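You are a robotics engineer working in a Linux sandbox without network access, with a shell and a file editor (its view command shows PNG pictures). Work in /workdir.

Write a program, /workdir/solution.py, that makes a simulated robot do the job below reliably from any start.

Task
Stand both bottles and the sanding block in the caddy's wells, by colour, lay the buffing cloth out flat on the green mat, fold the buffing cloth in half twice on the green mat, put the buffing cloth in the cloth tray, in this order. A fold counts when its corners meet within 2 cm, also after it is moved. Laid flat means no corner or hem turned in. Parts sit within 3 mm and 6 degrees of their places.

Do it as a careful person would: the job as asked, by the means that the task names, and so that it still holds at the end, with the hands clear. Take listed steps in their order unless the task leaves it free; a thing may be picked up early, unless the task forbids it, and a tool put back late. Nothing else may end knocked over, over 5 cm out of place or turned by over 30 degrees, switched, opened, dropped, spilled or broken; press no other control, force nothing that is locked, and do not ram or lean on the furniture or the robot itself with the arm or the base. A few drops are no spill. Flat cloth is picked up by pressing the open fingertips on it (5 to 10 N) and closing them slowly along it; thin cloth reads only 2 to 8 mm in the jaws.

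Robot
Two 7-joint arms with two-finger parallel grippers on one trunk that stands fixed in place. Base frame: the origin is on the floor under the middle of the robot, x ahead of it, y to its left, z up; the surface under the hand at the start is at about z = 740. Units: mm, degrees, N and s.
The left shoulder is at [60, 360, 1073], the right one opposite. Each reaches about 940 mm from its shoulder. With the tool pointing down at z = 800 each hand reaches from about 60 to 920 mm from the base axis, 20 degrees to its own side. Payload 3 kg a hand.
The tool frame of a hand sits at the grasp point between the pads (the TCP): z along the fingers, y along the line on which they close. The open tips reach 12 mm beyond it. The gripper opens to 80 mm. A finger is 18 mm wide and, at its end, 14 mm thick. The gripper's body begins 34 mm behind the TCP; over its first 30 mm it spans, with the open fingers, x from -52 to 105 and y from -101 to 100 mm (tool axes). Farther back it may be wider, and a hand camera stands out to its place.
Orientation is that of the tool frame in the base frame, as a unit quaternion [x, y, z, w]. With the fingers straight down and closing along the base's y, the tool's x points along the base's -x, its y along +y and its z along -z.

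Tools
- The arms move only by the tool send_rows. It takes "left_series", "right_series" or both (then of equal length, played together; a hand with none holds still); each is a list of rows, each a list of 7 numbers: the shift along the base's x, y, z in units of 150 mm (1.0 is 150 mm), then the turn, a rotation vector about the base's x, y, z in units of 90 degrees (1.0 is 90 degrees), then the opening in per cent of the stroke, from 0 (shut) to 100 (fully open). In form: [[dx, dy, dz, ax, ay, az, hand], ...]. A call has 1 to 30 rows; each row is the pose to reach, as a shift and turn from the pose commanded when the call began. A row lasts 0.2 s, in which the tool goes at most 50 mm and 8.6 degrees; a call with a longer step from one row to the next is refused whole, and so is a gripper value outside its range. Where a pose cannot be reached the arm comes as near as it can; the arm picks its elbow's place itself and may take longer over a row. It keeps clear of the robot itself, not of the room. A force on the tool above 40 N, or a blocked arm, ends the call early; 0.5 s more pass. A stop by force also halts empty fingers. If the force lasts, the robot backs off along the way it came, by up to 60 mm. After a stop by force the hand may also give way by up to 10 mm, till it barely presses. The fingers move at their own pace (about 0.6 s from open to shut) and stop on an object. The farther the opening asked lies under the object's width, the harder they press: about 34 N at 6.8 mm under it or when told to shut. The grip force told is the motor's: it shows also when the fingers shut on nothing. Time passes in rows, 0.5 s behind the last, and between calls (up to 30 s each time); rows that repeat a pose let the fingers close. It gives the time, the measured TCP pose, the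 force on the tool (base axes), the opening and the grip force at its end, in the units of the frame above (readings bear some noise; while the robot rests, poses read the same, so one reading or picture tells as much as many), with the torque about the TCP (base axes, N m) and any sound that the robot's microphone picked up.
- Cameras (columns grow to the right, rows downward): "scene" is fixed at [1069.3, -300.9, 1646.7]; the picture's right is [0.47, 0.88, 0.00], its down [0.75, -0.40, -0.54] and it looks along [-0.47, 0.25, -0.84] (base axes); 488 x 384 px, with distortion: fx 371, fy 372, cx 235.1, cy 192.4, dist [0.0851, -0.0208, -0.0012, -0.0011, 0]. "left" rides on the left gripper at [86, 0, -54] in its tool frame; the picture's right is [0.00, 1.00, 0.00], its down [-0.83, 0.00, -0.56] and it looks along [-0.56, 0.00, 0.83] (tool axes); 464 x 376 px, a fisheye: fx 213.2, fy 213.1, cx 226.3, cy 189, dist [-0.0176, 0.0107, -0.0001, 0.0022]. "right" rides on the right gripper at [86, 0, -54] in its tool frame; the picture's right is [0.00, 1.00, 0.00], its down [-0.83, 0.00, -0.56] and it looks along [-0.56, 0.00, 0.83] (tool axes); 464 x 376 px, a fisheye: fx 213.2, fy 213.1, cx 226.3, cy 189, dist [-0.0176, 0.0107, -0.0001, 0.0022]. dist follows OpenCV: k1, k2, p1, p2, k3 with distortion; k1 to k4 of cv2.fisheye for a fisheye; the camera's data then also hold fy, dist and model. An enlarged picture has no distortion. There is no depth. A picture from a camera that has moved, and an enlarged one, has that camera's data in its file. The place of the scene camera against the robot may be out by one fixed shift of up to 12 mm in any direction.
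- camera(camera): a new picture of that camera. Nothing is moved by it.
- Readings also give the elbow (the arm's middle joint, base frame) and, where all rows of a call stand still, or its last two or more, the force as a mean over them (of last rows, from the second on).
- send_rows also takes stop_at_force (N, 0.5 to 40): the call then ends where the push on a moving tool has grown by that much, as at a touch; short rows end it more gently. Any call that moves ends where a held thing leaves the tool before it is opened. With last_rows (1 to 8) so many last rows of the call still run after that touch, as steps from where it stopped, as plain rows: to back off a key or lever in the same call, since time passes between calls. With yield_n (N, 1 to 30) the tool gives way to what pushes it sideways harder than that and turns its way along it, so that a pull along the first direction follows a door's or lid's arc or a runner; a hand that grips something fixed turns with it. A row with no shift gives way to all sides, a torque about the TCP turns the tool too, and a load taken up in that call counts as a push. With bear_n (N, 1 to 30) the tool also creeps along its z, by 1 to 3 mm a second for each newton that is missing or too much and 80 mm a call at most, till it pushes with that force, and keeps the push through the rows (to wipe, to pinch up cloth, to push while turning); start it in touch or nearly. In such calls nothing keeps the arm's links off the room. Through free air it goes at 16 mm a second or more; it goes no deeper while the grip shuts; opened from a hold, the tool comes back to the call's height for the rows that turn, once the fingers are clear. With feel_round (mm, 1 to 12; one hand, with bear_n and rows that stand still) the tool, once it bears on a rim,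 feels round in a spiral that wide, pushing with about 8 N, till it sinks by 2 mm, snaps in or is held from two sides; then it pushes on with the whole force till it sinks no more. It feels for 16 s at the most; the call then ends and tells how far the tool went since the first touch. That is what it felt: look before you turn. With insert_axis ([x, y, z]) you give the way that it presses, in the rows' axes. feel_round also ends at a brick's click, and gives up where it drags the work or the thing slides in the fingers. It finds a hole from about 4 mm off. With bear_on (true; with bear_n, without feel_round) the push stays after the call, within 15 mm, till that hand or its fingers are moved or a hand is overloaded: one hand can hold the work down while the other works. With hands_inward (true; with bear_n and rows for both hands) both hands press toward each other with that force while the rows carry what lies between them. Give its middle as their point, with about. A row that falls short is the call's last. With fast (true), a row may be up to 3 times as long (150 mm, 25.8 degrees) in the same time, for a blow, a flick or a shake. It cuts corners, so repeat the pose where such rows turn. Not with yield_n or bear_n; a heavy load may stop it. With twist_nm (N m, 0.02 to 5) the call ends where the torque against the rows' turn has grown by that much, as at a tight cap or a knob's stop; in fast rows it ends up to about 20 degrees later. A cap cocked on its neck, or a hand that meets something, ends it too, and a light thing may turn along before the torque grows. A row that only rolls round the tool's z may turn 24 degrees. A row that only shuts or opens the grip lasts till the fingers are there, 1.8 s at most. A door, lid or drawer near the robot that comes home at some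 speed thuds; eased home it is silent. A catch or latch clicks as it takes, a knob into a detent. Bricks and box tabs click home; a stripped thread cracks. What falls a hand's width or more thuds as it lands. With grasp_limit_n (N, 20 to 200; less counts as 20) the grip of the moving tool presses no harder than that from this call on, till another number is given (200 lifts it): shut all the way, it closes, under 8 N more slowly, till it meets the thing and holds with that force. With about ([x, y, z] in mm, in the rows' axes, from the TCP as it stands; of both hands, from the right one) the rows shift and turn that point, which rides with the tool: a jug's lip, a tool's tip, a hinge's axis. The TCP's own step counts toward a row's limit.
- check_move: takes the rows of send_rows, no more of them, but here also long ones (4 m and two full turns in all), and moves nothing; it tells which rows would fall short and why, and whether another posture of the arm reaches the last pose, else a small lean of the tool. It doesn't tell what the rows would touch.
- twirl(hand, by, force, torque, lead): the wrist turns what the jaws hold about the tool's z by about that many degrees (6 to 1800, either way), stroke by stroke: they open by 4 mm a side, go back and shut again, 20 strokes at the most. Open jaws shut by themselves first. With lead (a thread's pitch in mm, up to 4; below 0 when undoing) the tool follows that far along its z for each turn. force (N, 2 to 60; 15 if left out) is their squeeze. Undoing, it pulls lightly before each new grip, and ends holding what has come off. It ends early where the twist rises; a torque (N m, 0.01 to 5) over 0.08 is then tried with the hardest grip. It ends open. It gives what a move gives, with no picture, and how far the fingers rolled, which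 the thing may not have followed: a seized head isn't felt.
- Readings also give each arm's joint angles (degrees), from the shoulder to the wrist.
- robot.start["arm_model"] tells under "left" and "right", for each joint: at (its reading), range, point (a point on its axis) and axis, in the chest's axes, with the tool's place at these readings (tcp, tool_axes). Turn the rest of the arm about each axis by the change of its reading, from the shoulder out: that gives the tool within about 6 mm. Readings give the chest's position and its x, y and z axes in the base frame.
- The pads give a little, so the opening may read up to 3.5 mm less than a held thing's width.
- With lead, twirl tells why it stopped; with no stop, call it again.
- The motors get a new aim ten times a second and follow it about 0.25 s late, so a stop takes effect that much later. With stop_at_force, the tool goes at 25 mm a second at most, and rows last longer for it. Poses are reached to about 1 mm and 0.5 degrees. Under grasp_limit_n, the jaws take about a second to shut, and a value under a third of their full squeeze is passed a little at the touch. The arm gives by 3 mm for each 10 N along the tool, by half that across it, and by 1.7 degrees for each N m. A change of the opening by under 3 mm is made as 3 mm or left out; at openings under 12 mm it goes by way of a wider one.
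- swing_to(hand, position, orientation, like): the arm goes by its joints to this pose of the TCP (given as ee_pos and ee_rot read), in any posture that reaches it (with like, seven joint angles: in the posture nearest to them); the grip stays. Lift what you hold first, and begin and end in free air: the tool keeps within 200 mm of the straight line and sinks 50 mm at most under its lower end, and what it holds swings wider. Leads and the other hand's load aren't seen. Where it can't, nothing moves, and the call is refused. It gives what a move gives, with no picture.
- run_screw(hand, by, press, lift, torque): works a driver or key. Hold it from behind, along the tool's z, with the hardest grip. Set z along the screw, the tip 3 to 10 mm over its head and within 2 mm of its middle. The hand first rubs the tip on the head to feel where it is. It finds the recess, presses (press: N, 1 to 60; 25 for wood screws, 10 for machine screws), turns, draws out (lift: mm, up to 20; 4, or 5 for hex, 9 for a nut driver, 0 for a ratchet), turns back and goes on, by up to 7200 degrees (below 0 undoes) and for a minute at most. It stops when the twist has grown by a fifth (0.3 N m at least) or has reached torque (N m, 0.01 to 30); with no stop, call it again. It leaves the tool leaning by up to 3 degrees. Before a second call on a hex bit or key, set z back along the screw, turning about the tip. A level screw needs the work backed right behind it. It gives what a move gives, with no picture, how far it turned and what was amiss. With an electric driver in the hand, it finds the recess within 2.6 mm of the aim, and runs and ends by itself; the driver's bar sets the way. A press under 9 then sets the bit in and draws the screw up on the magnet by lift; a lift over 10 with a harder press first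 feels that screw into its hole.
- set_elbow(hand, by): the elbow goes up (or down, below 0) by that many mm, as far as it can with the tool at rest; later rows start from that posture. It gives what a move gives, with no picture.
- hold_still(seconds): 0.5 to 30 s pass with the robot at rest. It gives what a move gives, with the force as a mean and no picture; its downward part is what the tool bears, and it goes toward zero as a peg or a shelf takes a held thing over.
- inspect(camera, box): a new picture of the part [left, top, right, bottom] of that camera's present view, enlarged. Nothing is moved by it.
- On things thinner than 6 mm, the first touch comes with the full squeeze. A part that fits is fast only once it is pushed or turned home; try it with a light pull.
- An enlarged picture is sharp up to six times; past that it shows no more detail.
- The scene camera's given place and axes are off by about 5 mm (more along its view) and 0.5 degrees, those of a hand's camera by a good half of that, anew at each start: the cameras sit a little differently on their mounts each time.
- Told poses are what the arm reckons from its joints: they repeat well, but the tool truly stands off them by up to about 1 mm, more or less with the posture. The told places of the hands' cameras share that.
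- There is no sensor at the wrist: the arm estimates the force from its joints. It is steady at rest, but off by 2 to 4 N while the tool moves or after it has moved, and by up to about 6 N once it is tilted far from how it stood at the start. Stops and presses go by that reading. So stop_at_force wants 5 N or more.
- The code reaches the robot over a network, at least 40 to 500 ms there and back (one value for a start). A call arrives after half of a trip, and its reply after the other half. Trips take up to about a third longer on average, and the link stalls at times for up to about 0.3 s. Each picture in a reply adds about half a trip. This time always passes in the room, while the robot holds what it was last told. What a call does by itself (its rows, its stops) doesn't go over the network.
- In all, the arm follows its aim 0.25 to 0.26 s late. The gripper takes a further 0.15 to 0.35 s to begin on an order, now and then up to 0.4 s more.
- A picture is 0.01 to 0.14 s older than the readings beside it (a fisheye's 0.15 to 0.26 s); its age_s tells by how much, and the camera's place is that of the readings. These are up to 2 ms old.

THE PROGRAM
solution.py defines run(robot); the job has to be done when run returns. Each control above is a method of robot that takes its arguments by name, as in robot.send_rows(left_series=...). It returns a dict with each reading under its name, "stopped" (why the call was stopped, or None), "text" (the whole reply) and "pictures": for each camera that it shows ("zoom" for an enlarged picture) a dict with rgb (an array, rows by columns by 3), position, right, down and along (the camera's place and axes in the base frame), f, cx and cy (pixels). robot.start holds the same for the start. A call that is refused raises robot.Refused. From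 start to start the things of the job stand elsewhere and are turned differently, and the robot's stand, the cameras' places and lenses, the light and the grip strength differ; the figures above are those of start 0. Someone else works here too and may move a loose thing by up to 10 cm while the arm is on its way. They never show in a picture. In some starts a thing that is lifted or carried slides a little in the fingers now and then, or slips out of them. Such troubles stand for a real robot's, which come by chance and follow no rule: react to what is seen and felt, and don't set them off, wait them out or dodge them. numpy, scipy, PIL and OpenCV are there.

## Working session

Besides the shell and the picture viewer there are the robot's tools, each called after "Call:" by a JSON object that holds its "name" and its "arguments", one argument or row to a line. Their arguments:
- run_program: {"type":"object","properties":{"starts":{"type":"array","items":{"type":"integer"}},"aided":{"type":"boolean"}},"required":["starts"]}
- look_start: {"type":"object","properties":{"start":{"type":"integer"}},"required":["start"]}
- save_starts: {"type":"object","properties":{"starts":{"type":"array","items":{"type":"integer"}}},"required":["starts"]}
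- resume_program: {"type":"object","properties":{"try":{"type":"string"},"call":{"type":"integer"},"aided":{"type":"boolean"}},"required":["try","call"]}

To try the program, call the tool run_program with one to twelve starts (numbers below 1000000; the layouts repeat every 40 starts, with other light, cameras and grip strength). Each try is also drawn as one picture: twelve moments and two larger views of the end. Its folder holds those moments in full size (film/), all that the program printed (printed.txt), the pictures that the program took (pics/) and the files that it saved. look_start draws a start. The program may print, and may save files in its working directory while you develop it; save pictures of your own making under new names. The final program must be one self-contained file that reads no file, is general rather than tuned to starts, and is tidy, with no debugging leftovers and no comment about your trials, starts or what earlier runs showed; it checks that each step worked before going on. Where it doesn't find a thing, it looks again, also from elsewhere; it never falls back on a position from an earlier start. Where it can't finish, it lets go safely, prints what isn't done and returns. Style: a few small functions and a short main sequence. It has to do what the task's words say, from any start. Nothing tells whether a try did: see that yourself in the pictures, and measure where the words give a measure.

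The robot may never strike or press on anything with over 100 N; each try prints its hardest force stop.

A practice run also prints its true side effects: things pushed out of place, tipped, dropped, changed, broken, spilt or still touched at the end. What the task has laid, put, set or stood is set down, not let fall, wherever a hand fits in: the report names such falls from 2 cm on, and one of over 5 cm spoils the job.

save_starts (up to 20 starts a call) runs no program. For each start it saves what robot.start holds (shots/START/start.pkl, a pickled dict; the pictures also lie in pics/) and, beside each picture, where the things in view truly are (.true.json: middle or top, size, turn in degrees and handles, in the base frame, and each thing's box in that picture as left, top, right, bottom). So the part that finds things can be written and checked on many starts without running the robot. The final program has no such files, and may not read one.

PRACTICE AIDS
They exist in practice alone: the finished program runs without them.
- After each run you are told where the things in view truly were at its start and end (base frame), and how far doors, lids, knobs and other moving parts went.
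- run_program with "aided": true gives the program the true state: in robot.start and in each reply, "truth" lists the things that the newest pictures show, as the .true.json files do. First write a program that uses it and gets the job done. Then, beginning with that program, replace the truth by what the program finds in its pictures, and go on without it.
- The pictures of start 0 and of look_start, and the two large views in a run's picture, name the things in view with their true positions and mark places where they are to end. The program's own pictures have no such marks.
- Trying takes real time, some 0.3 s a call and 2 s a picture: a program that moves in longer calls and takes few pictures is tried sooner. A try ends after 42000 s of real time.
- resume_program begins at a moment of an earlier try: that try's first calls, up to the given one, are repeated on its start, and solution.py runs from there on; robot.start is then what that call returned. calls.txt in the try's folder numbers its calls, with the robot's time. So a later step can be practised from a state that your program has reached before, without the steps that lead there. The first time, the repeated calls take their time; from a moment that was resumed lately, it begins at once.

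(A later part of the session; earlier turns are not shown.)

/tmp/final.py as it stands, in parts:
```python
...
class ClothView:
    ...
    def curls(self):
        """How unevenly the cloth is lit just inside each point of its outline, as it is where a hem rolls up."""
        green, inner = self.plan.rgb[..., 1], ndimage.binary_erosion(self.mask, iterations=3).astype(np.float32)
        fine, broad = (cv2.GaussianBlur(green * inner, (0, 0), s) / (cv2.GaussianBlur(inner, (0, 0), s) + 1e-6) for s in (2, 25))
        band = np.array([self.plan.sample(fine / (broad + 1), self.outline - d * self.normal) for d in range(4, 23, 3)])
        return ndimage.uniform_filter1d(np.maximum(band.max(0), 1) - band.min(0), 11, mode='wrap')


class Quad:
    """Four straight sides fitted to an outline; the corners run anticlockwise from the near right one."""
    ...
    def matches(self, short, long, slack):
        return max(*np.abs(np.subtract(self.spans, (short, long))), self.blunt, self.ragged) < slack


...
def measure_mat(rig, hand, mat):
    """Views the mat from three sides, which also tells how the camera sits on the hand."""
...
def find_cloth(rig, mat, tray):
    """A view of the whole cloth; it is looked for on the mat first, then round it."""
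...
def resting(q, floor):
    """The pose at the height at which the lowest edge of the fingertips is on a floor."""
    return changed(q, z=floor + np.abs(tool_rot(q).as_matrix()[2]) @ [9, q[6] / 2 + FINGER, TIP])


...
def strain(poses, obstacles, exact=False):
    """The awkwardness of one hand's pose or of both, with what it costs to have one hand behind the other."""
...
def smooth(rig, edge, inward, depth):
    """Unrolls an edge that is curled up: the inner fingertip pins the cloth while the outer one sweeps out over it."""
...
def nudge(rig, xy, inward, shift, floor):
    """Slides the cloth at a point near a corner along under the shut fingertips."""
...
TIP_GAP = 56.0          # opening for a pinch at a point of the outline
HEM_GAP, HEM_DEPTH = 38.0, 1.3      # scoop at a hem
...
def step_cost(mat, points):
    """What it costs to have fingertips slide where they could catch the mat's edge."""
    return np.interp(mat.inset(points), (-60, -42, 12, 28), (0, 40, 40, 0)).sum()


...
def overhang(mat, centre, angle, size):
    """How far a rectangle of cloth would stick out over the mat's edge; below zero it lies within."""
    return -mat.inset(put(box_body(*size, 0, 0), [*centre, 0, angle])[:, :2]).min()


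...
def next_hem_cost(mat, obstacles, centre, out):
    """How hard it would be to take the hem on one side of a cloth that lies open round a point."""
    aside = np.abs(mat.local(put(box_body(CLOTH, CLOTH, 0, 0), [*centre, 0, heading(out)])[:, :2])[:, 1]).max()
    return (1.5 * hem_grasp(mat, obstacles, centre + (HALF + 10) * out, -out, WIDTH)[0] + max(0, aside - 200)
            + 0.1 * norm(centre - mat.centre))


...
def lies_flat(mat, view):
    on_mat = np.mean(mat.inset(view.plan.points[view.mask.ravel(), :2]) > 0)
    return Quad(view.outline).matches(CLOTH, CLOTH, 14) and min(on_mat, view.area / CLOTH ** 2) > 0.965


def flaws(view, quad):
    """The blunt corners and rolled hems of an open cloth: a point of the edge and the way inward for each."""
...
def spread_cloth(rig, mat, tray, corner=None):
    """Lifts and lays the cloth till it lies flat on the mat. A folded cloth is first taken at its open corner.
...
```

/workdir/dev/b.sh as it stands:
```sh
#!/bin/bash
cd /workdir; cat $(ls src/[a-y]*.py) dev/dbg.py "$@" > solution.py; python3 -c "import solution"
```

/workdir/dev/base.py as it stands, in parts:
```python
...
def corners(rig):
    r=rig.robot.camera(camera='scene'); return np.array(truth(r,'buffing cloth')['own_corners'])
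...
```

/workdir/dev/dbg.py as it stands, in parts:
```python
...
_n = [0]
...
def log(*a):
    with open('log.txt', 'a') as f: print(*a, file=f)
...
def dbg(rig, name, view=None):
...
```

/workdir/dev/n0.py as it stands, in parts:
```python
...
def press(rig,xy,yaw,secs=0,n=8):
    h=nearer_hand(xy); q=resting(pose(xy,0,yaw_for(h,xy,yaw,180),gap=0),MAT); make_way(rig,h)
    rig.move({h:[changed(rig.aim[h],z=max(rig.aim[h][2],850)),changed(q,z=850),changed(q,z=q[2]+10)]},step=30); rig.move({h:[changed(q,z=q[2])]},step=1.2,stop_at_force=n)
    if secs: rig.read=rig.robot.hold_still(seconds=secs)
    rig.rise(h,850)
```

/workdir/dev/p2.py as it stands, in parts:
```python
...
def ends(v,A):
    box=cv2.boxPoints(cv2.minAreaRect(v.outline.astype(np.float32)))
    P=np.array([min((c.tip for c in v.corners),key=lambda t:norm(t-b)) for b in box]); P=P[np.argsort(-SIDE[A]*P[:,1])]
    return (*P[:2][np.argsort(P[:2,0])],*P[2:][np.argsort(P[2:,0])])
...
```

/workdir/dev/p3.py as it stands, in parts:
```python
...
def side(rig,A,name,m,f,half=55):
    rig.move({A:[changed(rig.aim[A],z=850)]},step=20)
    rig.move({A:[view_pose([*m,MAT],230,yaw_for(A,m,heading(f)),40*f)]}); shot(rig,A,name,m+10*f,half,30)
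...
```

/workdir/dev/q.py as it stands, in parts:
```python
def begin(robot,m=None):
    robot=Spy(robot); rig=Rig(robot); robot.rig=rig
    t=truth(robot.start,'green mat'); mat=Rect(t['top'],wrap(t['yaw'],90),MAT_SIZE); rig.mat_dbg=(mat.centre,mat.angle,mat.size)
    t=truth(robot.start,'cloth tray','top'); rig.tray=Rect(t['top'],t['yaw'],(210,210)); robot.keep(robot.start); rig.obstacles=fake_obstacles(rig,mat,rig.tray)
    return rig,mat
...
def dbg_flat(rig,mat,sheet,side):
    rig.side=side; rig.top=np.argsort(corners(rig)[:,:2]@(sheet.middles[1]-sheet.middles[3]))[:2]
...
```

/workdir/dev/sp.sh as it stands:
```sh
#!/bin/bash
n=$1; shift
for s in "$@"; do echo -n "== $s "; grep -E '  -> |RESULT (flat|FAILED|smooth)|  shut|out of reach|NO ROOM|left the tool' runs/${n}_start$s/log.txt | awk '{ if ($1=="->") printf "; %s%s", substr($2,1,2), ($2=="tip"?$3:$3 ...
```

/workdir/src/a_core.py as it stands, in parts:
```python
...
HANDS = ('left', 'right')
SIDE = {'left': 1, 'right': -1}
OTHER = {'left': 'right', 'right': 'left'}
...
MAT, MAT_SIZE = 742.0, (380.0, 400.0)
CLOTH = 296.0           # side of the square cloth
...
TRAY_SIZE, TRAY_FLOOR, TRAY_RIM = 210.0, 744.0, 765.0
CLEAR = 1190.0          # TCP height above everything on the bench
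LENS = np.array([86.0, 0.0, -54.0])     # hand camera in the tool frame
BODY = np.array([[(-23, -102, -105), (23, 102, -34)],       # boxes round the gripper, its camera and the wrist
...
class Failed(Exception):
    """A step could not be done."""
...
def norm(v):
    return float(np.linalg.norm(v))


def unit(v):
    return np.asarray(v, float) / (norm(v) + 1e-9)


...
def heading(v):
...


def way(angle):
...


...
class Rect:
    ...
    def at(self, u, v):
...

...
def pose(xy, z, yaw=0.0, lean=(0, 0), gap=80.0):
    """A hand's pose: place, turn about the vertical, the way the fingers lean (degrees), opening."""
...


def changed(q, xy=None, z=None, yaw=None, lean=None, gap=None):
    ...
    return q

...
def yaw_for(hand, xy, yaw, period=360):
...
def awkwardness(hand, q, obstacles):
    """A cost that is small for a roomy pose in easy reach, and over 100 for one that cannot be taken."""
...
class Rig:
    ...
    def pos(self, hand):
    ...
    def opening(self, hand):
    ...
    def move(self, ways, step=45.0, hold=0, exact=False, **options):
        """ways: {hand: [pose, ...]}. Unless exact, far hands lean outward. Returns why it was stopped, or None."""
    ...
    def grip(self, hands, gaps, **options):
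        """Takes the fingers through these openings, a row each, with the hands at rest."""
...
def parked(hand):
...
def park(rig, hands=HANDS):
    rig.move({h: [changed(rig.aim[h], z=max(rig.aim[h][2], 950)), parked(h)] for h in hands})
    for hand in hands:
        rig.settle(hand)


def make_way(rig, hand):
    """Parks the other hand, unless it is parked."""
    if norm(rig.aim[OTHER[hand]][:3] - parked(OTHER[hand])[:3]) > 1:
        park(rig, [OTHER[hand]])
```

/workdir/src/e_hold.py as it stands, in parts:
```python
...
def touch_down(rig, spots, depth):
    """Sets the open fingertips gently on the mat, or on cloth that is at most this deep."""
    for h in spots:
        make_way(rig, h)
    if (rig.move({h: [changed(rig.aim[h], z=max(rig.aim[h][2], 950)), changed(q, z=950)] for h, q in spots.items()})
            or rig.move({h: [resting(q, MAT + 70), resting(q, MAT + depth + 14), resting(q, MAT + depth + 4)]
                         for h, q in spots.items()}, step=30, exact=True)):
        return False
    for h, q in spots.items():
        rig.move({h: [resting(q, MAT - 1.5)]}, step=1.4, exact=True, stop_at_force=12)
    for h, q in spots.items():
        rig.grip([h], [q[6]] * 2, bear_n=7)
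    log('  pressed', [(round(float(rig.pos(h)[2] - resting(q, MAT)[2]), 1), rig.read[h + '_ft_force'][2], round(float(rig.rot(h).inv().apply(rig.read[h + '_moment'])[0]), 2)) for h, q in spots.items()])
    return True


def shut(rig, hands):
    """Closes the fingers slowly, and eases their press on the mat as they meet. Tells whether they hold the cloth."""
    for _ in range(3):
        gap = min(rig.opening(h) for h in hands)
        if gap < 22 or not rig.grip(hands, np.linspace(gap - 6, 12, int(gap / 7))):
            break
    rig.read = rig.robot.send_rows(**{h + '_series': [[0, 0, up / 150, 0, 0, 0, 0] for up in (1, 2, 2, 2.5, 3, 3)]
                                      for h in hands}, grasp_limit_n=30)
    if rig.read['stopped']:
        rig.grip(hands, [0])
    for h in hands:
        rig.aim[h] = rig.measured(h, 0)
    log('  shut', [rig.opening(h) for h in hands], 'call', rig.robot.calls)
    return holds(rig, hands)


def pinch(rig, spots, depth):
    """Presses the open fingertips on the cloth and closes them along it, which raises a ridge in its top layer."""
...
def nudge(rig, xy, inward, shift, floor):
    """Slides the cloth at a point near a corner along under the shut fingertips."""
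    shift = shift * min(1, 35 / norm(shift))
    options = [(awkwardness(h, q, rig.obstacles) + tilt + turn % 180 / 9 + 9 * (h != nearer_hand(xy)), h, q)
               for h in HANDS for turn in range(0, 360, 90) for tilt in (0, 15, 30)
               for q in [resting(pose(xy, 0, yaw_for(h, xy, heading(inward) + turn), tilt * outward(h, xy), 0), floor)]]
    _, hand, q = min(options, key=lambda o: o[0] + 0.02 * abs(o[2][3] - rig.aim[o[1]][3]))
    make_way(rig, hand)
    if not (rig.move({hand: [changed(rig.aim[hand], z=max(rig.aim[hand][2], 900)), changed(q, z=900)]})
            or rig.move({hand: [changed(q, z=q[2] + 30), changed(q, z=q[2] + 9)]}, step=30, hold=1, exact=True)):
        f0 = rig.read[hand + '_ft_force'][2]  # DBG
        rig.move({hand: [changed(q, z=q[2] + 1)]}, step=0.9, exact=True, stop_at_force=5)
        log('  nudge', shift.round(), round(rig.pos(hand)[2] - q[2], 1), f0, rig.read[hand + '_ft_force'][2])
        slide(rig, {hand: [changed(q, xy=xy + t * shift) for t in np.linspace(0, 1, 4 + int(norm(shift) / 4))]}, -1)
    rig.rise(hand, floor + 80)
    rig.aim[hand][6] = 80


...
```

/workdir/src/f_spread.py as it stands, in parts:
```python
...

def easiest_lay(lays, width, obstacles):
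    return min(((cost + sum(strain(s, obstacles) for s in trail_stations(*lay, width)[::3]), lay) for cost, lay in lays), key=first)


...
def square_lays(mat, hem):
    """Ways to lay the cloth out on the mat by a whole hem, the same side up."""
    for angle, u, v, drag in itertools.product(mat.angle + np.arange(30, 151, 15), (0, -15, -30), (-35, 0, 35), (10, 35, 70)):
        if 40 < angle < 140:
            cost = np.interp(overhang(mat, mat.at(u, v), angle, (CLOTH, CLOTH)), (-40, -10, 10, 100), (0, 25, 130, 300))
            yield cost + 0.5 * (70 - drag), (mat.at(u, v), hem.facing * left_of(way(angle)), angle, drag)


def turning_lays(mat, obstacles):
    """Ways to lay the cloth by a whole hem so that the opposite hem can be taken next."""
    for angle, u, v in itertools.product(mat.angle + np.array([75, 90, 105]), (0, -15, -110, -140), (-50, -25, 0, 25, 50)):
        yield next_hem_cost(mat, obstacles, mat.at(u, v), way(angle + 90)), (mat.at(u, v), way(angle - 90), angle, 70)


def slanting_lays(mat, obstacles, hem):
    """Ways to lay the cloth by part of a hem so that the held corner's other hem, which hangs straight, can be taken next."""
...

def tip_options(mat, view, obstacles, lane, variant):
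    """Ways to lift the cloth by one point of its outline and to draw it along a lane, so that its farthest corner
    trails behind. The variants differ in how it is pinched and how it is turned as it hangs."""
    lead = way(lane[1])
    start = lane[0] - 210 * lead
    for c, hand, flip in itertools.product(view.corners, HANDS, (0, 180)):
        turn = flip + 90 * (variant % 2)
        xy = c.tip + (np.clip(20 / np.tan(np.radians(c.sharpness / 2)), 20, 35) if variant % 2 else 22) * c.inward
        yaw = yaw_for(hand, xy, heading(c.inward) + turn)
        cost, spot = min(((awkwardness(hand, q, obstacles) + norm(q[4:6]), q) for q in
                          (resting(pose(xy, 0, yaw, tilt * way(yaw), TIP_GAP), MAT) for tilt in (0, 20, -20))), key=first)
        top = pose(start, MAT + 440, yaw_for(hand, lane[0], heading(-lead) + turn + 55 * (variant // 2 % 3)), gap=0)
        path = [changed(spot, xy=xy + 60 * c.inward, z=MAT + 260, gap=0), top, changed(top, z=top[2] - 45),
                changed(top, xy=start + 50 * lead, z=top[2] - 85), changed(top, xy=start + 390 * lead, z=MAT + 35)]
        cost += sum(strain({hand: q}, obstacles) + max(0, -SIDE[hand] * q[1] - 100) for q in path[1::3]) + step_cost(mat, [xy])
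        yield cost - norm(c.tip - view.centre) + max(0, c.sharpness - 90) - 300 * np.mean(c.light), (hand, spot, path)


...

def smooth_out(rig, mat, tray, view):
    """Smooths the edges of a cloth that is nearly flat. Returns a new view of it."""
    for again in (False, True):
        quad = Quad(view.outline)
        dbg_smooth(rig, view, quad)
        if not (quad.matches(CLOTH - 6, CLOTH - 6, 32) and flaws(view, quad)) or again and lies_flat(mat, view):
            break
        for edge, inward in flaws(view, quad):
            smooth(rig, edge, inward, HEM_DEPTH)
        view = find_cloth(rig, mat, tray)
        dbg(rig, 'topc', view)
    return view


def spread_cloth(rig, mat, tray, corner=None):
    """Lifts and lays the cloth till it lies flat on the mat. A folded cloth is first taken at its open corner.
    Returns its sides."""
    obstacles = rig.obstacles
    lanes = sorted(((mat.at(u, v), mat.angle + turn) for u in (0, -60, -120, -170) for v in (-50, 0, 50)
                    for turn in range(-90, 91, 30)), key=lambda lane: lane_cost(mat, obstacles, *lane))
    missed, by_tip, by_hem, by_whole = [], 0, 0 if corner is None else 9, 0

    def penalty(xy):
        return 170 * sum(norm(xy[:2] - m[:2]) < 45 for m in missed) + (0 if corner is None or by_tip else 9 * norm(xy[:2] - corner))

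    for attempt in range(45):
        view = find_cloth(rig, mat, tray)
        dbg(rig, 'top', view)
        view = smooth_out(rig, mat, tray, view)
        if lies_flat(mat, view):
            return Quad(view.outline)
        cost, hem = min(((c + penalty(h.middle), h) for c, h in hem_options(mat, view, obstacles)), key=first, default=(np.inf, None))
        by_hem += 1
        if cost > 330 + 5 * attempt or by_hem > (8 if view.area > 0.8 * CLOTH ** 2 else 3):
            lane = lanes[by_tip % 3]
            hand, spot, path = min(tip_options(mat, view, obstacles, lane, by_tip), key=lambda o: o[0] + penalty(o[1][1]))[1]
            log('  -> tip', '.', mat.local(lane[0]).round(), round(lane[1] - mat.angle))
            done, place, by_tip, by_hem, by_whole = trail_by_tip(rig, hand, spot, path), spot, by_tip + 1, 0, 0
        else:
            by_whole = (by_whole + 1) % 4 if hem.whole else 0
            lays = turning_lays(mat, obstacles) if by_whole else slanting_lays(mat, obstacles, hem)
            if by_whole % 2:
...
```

View /workdir/dev/m1.png

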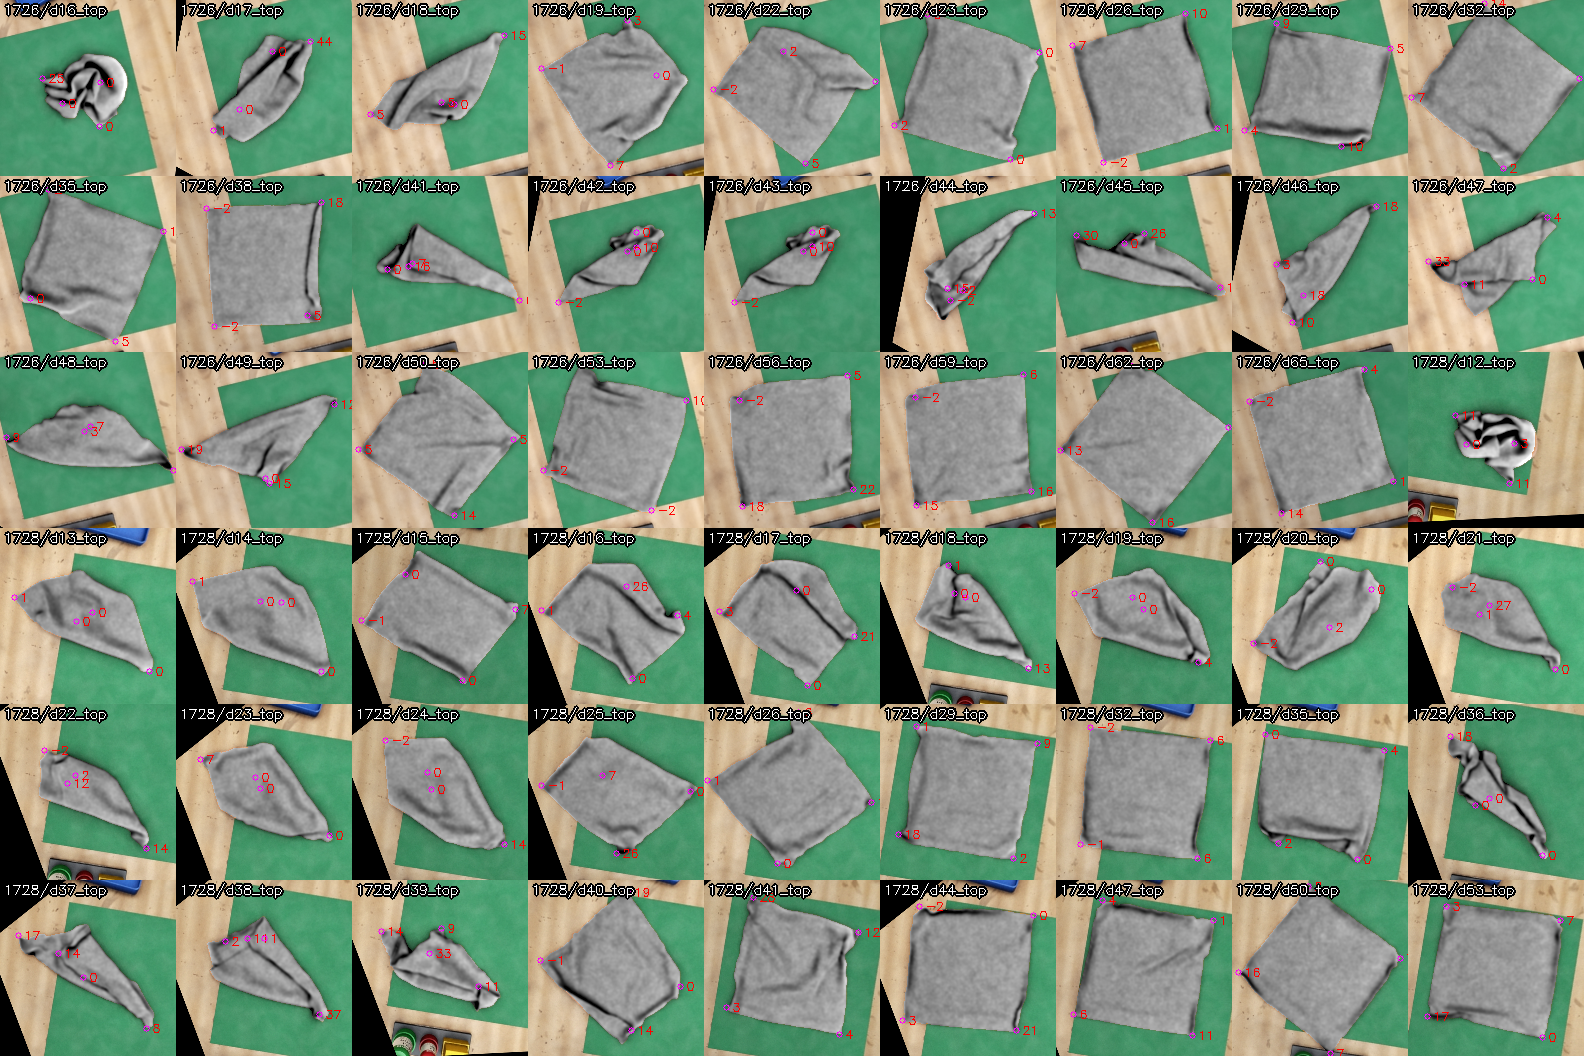

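```bash
cd /workdir; for s in 8 17 9 6 12; do echo "== $s"; grep -B1 'out of reach' runs/172_start$s/log.txt | grep -v '^--' | sed 's/out of reach, approached as far as the arm can//' | cut -c1-190 | head -7; done; grep -B3 -A3 'first fold' runs/172_start12/log.txt | cut -c1-200; grep -c 'out of reach' runs/17[02]_start*/log.txt | sed 's/runs.//; s/.log.txt//' | tr '\n' ' '
```

```text
== 8
  smooth left [556. 236.] 1
  call 989 right hand : row 2 (row 2: the arm would meet the other arm; short by 36.0 mm and 0.0 degrees)
  STOP call 990 stopped in row 13 (left hand): the force on the tool passed its limit at 46 N (the readings are from after the stop) (hand on the other arm); the commanded pose is now the me
  call 990 left hand : row 13 (row 13: the arm would meet the other arm; short by 7.0 mm and 10.0 degrees)
  call 991 left hand : row 4 (row 4: the arm would meet the other arm; short by 12.0 mm and 0.0 degrees)
  smooth left [579. 238.] 1
  call 992 right hand : row 1 (row 1: the arm would meet the other arm; short by 42.0 mm and 4.0 degrees)
== 17
  -> SQUARE 6w207 [ 522. -201.] 149 47 [0. 0.] 175 85 35
  call 366 left hand : row 21 (row 21: the arm would meet the other arm; short by 11.0 mm and 1.0 degrees)
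  call 367 left hand : row 1 (row 1: the arm would meet the other arm; short by 10.0 mm and 1.0 degrees)
  -> turn 180w206 [ 521. -201.] 149 35 [0. 0.] -5 85 70
  call 373 left hand : row 21 (row 21: the arm would meet the other arm; short by 13.0 mm and 1.0 degrees)
  call 374 left hand : row 1 (row 1: the arm would meet the other arm; short by 11.0 mm and 1.0 degrees)
== 9
  smooth left [505. 229.] 6
  call 519 right hand : row 2 (row 2: the arm would meet the other arm; short by 18.0 mm and 0.0 degrees)
  STOP call 520 stopped in row 12 (right hand): the force on the tool passed its limit at 53 N (the readings are from after the stop) (hand on the other arm); the commanded pose is now the m
  call 521 left hand : row 3 (row 3: the arm would meet the other arm; short by 11.0 mm and 0.0 degrees)
  smooth left [528. 232.] 2
  call 522 right hand : row 1 (row 1: the arm would meet the other arm; short by 21.0 mm and 4.0 degrees)
== 6
  -> slant 347w171 [ 642. -208.] 167 101 [-137.  -11.] 38 128 25
  call 524 left hand : row 22 (row 22: the arm would meet the other arm; short by 23.0 mm and 1.0 degrees)
  call 525 left hand : row 1 (row 1: the arm would meet the other arm; short by 27.0 mm and 1.0 degrees)
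  -> SQUARE 115w198 [ 583. -320.] 172 231 [-15.  -0.] -164 106 10
  call 794 left hand : row 21 (row 21: the arm would meet the other arm; short by 14.0 mm and 0.0 degrees)
  call 795 left hand : row 1 (row 1: the arm would meet the other arm; short by 37.0 mm and 1.0 degrees)
  shut [1.9, 9.6] call 853
== 12
  shut [2.1, 2.7] call 283
  call 284 right hand : row 5 (row 5: the arm would meet the other arm; short by 8.0 mm and 1.0 degrees)
  call 286 right hand : row 4 (row 4: the arm would meet the other arm; short by 6.0 mm and 0.0 degrees)
  call 287 right hand : row 1 (row 1: the arm would meet the other arm; short by 24.0 mm and 0.0 degrees)
  level right -0.24
  shut [12.6, 3.1] call 177
  STOP call 178 stopped in row 18 (left hand): the held thing left the tool; the commanded pose is now the measured one
RESULT FAILED the first fold was not made real 600
tray [ 0. -1.] 1
d20_top t 414.4 call 189 [80.0, 80.0] [[679, -28, 743], [577, -105, 771], [633, -136, 744], [488, -41, 741]] 0.26
  quad [[463, -58], [623, -158], [704, -22], [523, 33]] [133. 187.] 27.8 32.1
170_start10:0 170_start11:1 170_start13:0 170_start18:0 170_start19:0 170_start3:0 170_start40:0 170_start41:0 170_start44:0 170_start6:7 170_start7:1 170_start9:0 172_start10:0 172_start11:1 172_start12:3 172_start13:0 172_start15:3 172_start17:4 172_start2:1 172_start44:0 172_start5:0 172_start6:5 172_start8:14 172_start9:3 
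```

```bash
cd /workdir; python3 - <<'EOF'
import sys; sys.path.insert(0,'dev'); from ed import *
fn('a_core','make_way','''
def make_way(rig, hand):
    """Parks the other hand, unless it is parked. This one draws back with it, as it may stand in its way."""
    if norm(rig.aim[OTHER[hand]][:3] - parked(OTHER[hand])[:3]) > 1:
        park(rig)
''')
sub('a_core','''    rig.move({h: [changed(rig.aim[h], z=max(rig.aim[h][2], 950)), parked(h)] for h in hands})''','''    rig.move({h: [changed(rig.aim[h], z=max(rig.aim[h][2], OVER)), parked(h)] for h in hands})''')
sub('a_core','''CLEAR = 1190.0          # TCP height above everything on the bench
''','''OVER, CLEAR = 900.0, 1190.0     # TCP heights above the filled caddy, and above everything on the bench
''')
sub('e_hold','[changed(rig.aim[h], z=max(rig.aim[h][2], 950)), changed(q, z=950)]','[changed(rig.aim[h], z=max(rig.aim[h][2], OVER)), changed(q, z=OVER)]')
sub('e_hold','z=max(rig.aim[hand][2], 900)), changed(q, z=900)]','z=max(rig.aim[hand][2], OVER)), changed(q, z=OVER)]')
sub('e_hold','''        rig.grip(hands, [0])
    for h in hands:
''','''        rig.grip(hands, [0])
    for h in hands:
        if rig.opening(h) > 8:
            o = rig.opening(h), rig.read[h + '_gripper_force']  # DBG
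            rig.grip([h], [16])
            rig.grip([h], [0])
            log('RESULT jam', *o, rig.opening(h))
''')
sub('e_hold','''                park(rig, [OTHER[hand]])
''','''                rig.move({h: [changed(rig.aim[h], xy=rig.pos(h)[:2] + [0, 70 * SIDE[h]], z=rig.pos(h)[2])] for h in HANDS})
                park(rig, [OTHER[hand]])
''')
fn('f_spread','turning_lays','''
def turning_lays(mat, obstacles):
    """Ways to turn the cloth over by a whole hem, so that the opposite hem can be taken next."""
    for angle, u, v in itertools.product(mat.angle + np.array([75, 90, 105]), (0, -15, -35, -110, -140), (-50, -25, 0, 25, 50)):
        cost = next_hem_cost(mat, obstacles, mat.at(u, v), way(angle + 90)) + edge_cost(mat, mat.at(u, v), angle)
        yield cost, (mat.at(u, v), way(angle - 90), angle, 70)
''')
sub('f_spread','''            cost = np.interp(overhang(mat, mat.at(u, v), angle, (CLOTH, CLOTH)), (-40, -10, 10, 100), (0, 25, 130, 300))
            yield cost + 0.5 * (70 - drag),''','''            yield edge_cost(mat, mat.at(u, v), angle) + 0.5 * (70 - drag),''')
sub('f_spread','def easiest_lay(','''def edge_cost(mat, centre, angle):
    return np.interp(overhang(mat, centre, angle, (CLOTH, CLOTH)), (-40, -10, 10, 100), (0, 25, 130, 300))


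def easiest_lay(''')
fn('f_spread','tip_options','''
def pinch_points(view, sideways):
    """Places for a pinch, with the way inward and a cost. The cloth is taken by a far corner; but if it is drawn out
    along its diagonal already, by the middle of a side."""
    reach = np.linalg.norm(view.outline - view.centre, axis=1)
    along = (view.outline - view.centre) @ unit(view.outline[reach.argmax()] - view.centre)
    if np.ptp(along) > 345 and view.area < 0.6 * CLOTH ** 2:
        log('  across')
        for i in range(0, len(along), 25):
            if abs(along[i]) < 70:
                yield view.outline[i] - 22 * view.normal[i], -view.normal[i], abs(along[i]) - reach[i]
    else:
        for c in view.corners:
            inset = np.clip(20 / np.tan(np.radians(c.sharpness / 2)), 20, 35) if sideways else 22
            yield c.tip + inset * c.inward, c.inward, max(0, c.sharpness - 90) - norm(c.tip - view.centre) - 300 * np.mean(c.light)


def tip_options(mat, view, obstacles, lane, variant):
    """Ways to lift the cloth by one point of its outline and to draw it along a lane, so that its farthest corner
    trails behind. The variants differ in how it is pinched and how it is turned as it hangs."""
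    lead = way(lane[1])
    start = lane[0] - 210 * lead
    for (xy, inward, extra), hand, flip in itertools.product(pinch_points(view, variant % 2), HANDS, (0, 180)):
        turn = flip + 90 * (variant % 2)
        yaw = yaw_for(hand, xy, heading(inward) + turn)
        cost, spot = min(((awkwardness(hand, q, obstacles) + norm(q[4:6]), q) for q in
                          (resting(pose(xy, 0, yaw, tilt * way(yaw), TIP_GAP), MAT) for tilt in (0, 20, -20))), key=first)
        top = pose(start, MAT + 440, yaw_for(hand, lane[0], heading(-lead) + turn + 55 * (variant // 2 % 3)), gap=0)
        path = [changed(spot, xy=xy + 60 * inward, z=MAT + 260, gap=0), top, changed(top, z=top[2] - 45),
                changed(top, xy=start + 50 * lead, z=top[2] - 85), changed(top, xy=start + 390 * lead, z=MAT + 35)]
        cost += sum(strain({hand: q}, obstacles) + max(0, -SIDE[hand] * q[1] - 100) for q in path[1::3])
        yield cost + extra + step_cost(mat, [xy]), (hand, spot, path)
''')
fn('f_spread','smooth_out','''
def slack_lines(view, quad):
    """The lines across an open cloth that waves have shortened most: by how much, and their two ends."""
    lines = []
    for k, share in itertools.product((0, 1), (0.09, 0.5, 0.91)):
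        c = np.roll(quad.corners, k, axis=0)
        a, b = (view.outline[np.linalg.norm(view.outline - p, axis=1).argmin()] for p in c[[0, 3]] + share * (c[[1, 2]] - c[[0, 3]]))
        lines.append((CLOTH - norm(b - a), a, b))
    log('  slack', [round(line[0]) for line in lines])
    return [line for line in sorted(lines, key=first, reverse=True)[:3] if line[0] > 7]


def smooth_out(rig, mat, tray, view):
    """Unrolls the edges of a cloth that is nearly flat, and draws out its waves. Returns a new view of it."""
    for turn in range(4):
        quad = Quad(view.outline)
        dbg_smooth(rig, view, quad)
        if (not quad.matches(CLOTH - 10, CLOTH - 10, 36) or mat.inset(quad.middles).min() < -15
                or turn > 1 and lies_flat(mat, view)):
            break
        edges, lines = ([], slack_lines(view, quad)) if turn % 2 else (flaws(view, quad), [])
        for edge, inward in edges:
            smooth(rig, edge, inward, HEM_DEPTH)
        for slack, a, b in lines:
            for end, inward in ((a, unit(b - a)), (b, unit(a - b))):
                nudge(rig, end + 24 * inward, inward, -min(slack + 3, 22) * inward, MAT)
        if edges or lines:
            view = find_cloth(rig, mat, tray)
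            dbg(rig, 'topc', view)
    return view
''')
sub('f_spread','by_hem > (8 if','by_hem > (16 if')
sub('f_spread','0 if corner is None else 9, 0','0 if corner is None else 99, 0')
EOF
cat > dev/o3.py <<'EOF'
def dbg_smooth(rig,view,quad):
    if time.time()-_T0>1300: raise Failed('time')
    if quad.matches(CLOTH - 10, CLOTH - 10, 36): log('RESULT smooth',len(flaws(view,quad)),f'curl {view.curls().max():.2f} area {view.area/CLOTH**2:.3f}',round(quad.blunt),round(quad.ragged),rig.truth_cloth['lies_open'],rig.truth_cloth['top_z'],f'd{_n[0]}','@',rig.robot.calls)
def run(robot):
    rig,mat=begin(robot); tray=rig.tray
    try:
        for hand in HANDS: mat=measure_mat(rig,hand,mat)
        corner=None
        while time.time()-_T0<900:
            sheet=spread_cloth(rig,mat,tray,corner); dbg_flat(rig,mat,sheet,1); corner=sheet.corners[0]
    except Failed as e: log('RESULT FAILED',e)
EOF
sed -i 's/|  shut|/|  shut|  across|/; s/else if (\$1=="shut")/else if ($1=="across") printf " X"; else if ($1=="shut")/' dev/sp.sh
sed -i 's/{gsub(\/\[\\\[\\\],\]\/,""); printf "(%s%s)", \$2, (\$3=="call"?"":" "\$3)}/{gsub(\/[\\[\\],]\/,""); if ($2<1||$2>8||($3!="call"\&\&($3<1||$3>8))) printf "(%s%s)", $2, ($3=="call"?"":" "$3)}/' dev/sp.sh; dev/sp.sh 172 12; dev/b.sh dev/q.py dev/o3.py
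```

```text
== 12 L; ti.; sl236w177(2.7 9.9); SQ10w197[983/99][984/99]<flat>(12.6 3.1)L<FAILED>; ti.; sl308w173; sl303w127L; sl237w142; ti.; sl301w212RRR; ti.; ti.; ti.(11.5); ti.L; ti.; ti.; ti.; ti.; ti.; ti.; sl378w75; SQ236w196[970/95][963/94]; tu62w200[985/96][981/96]<flat><FAILED>
```

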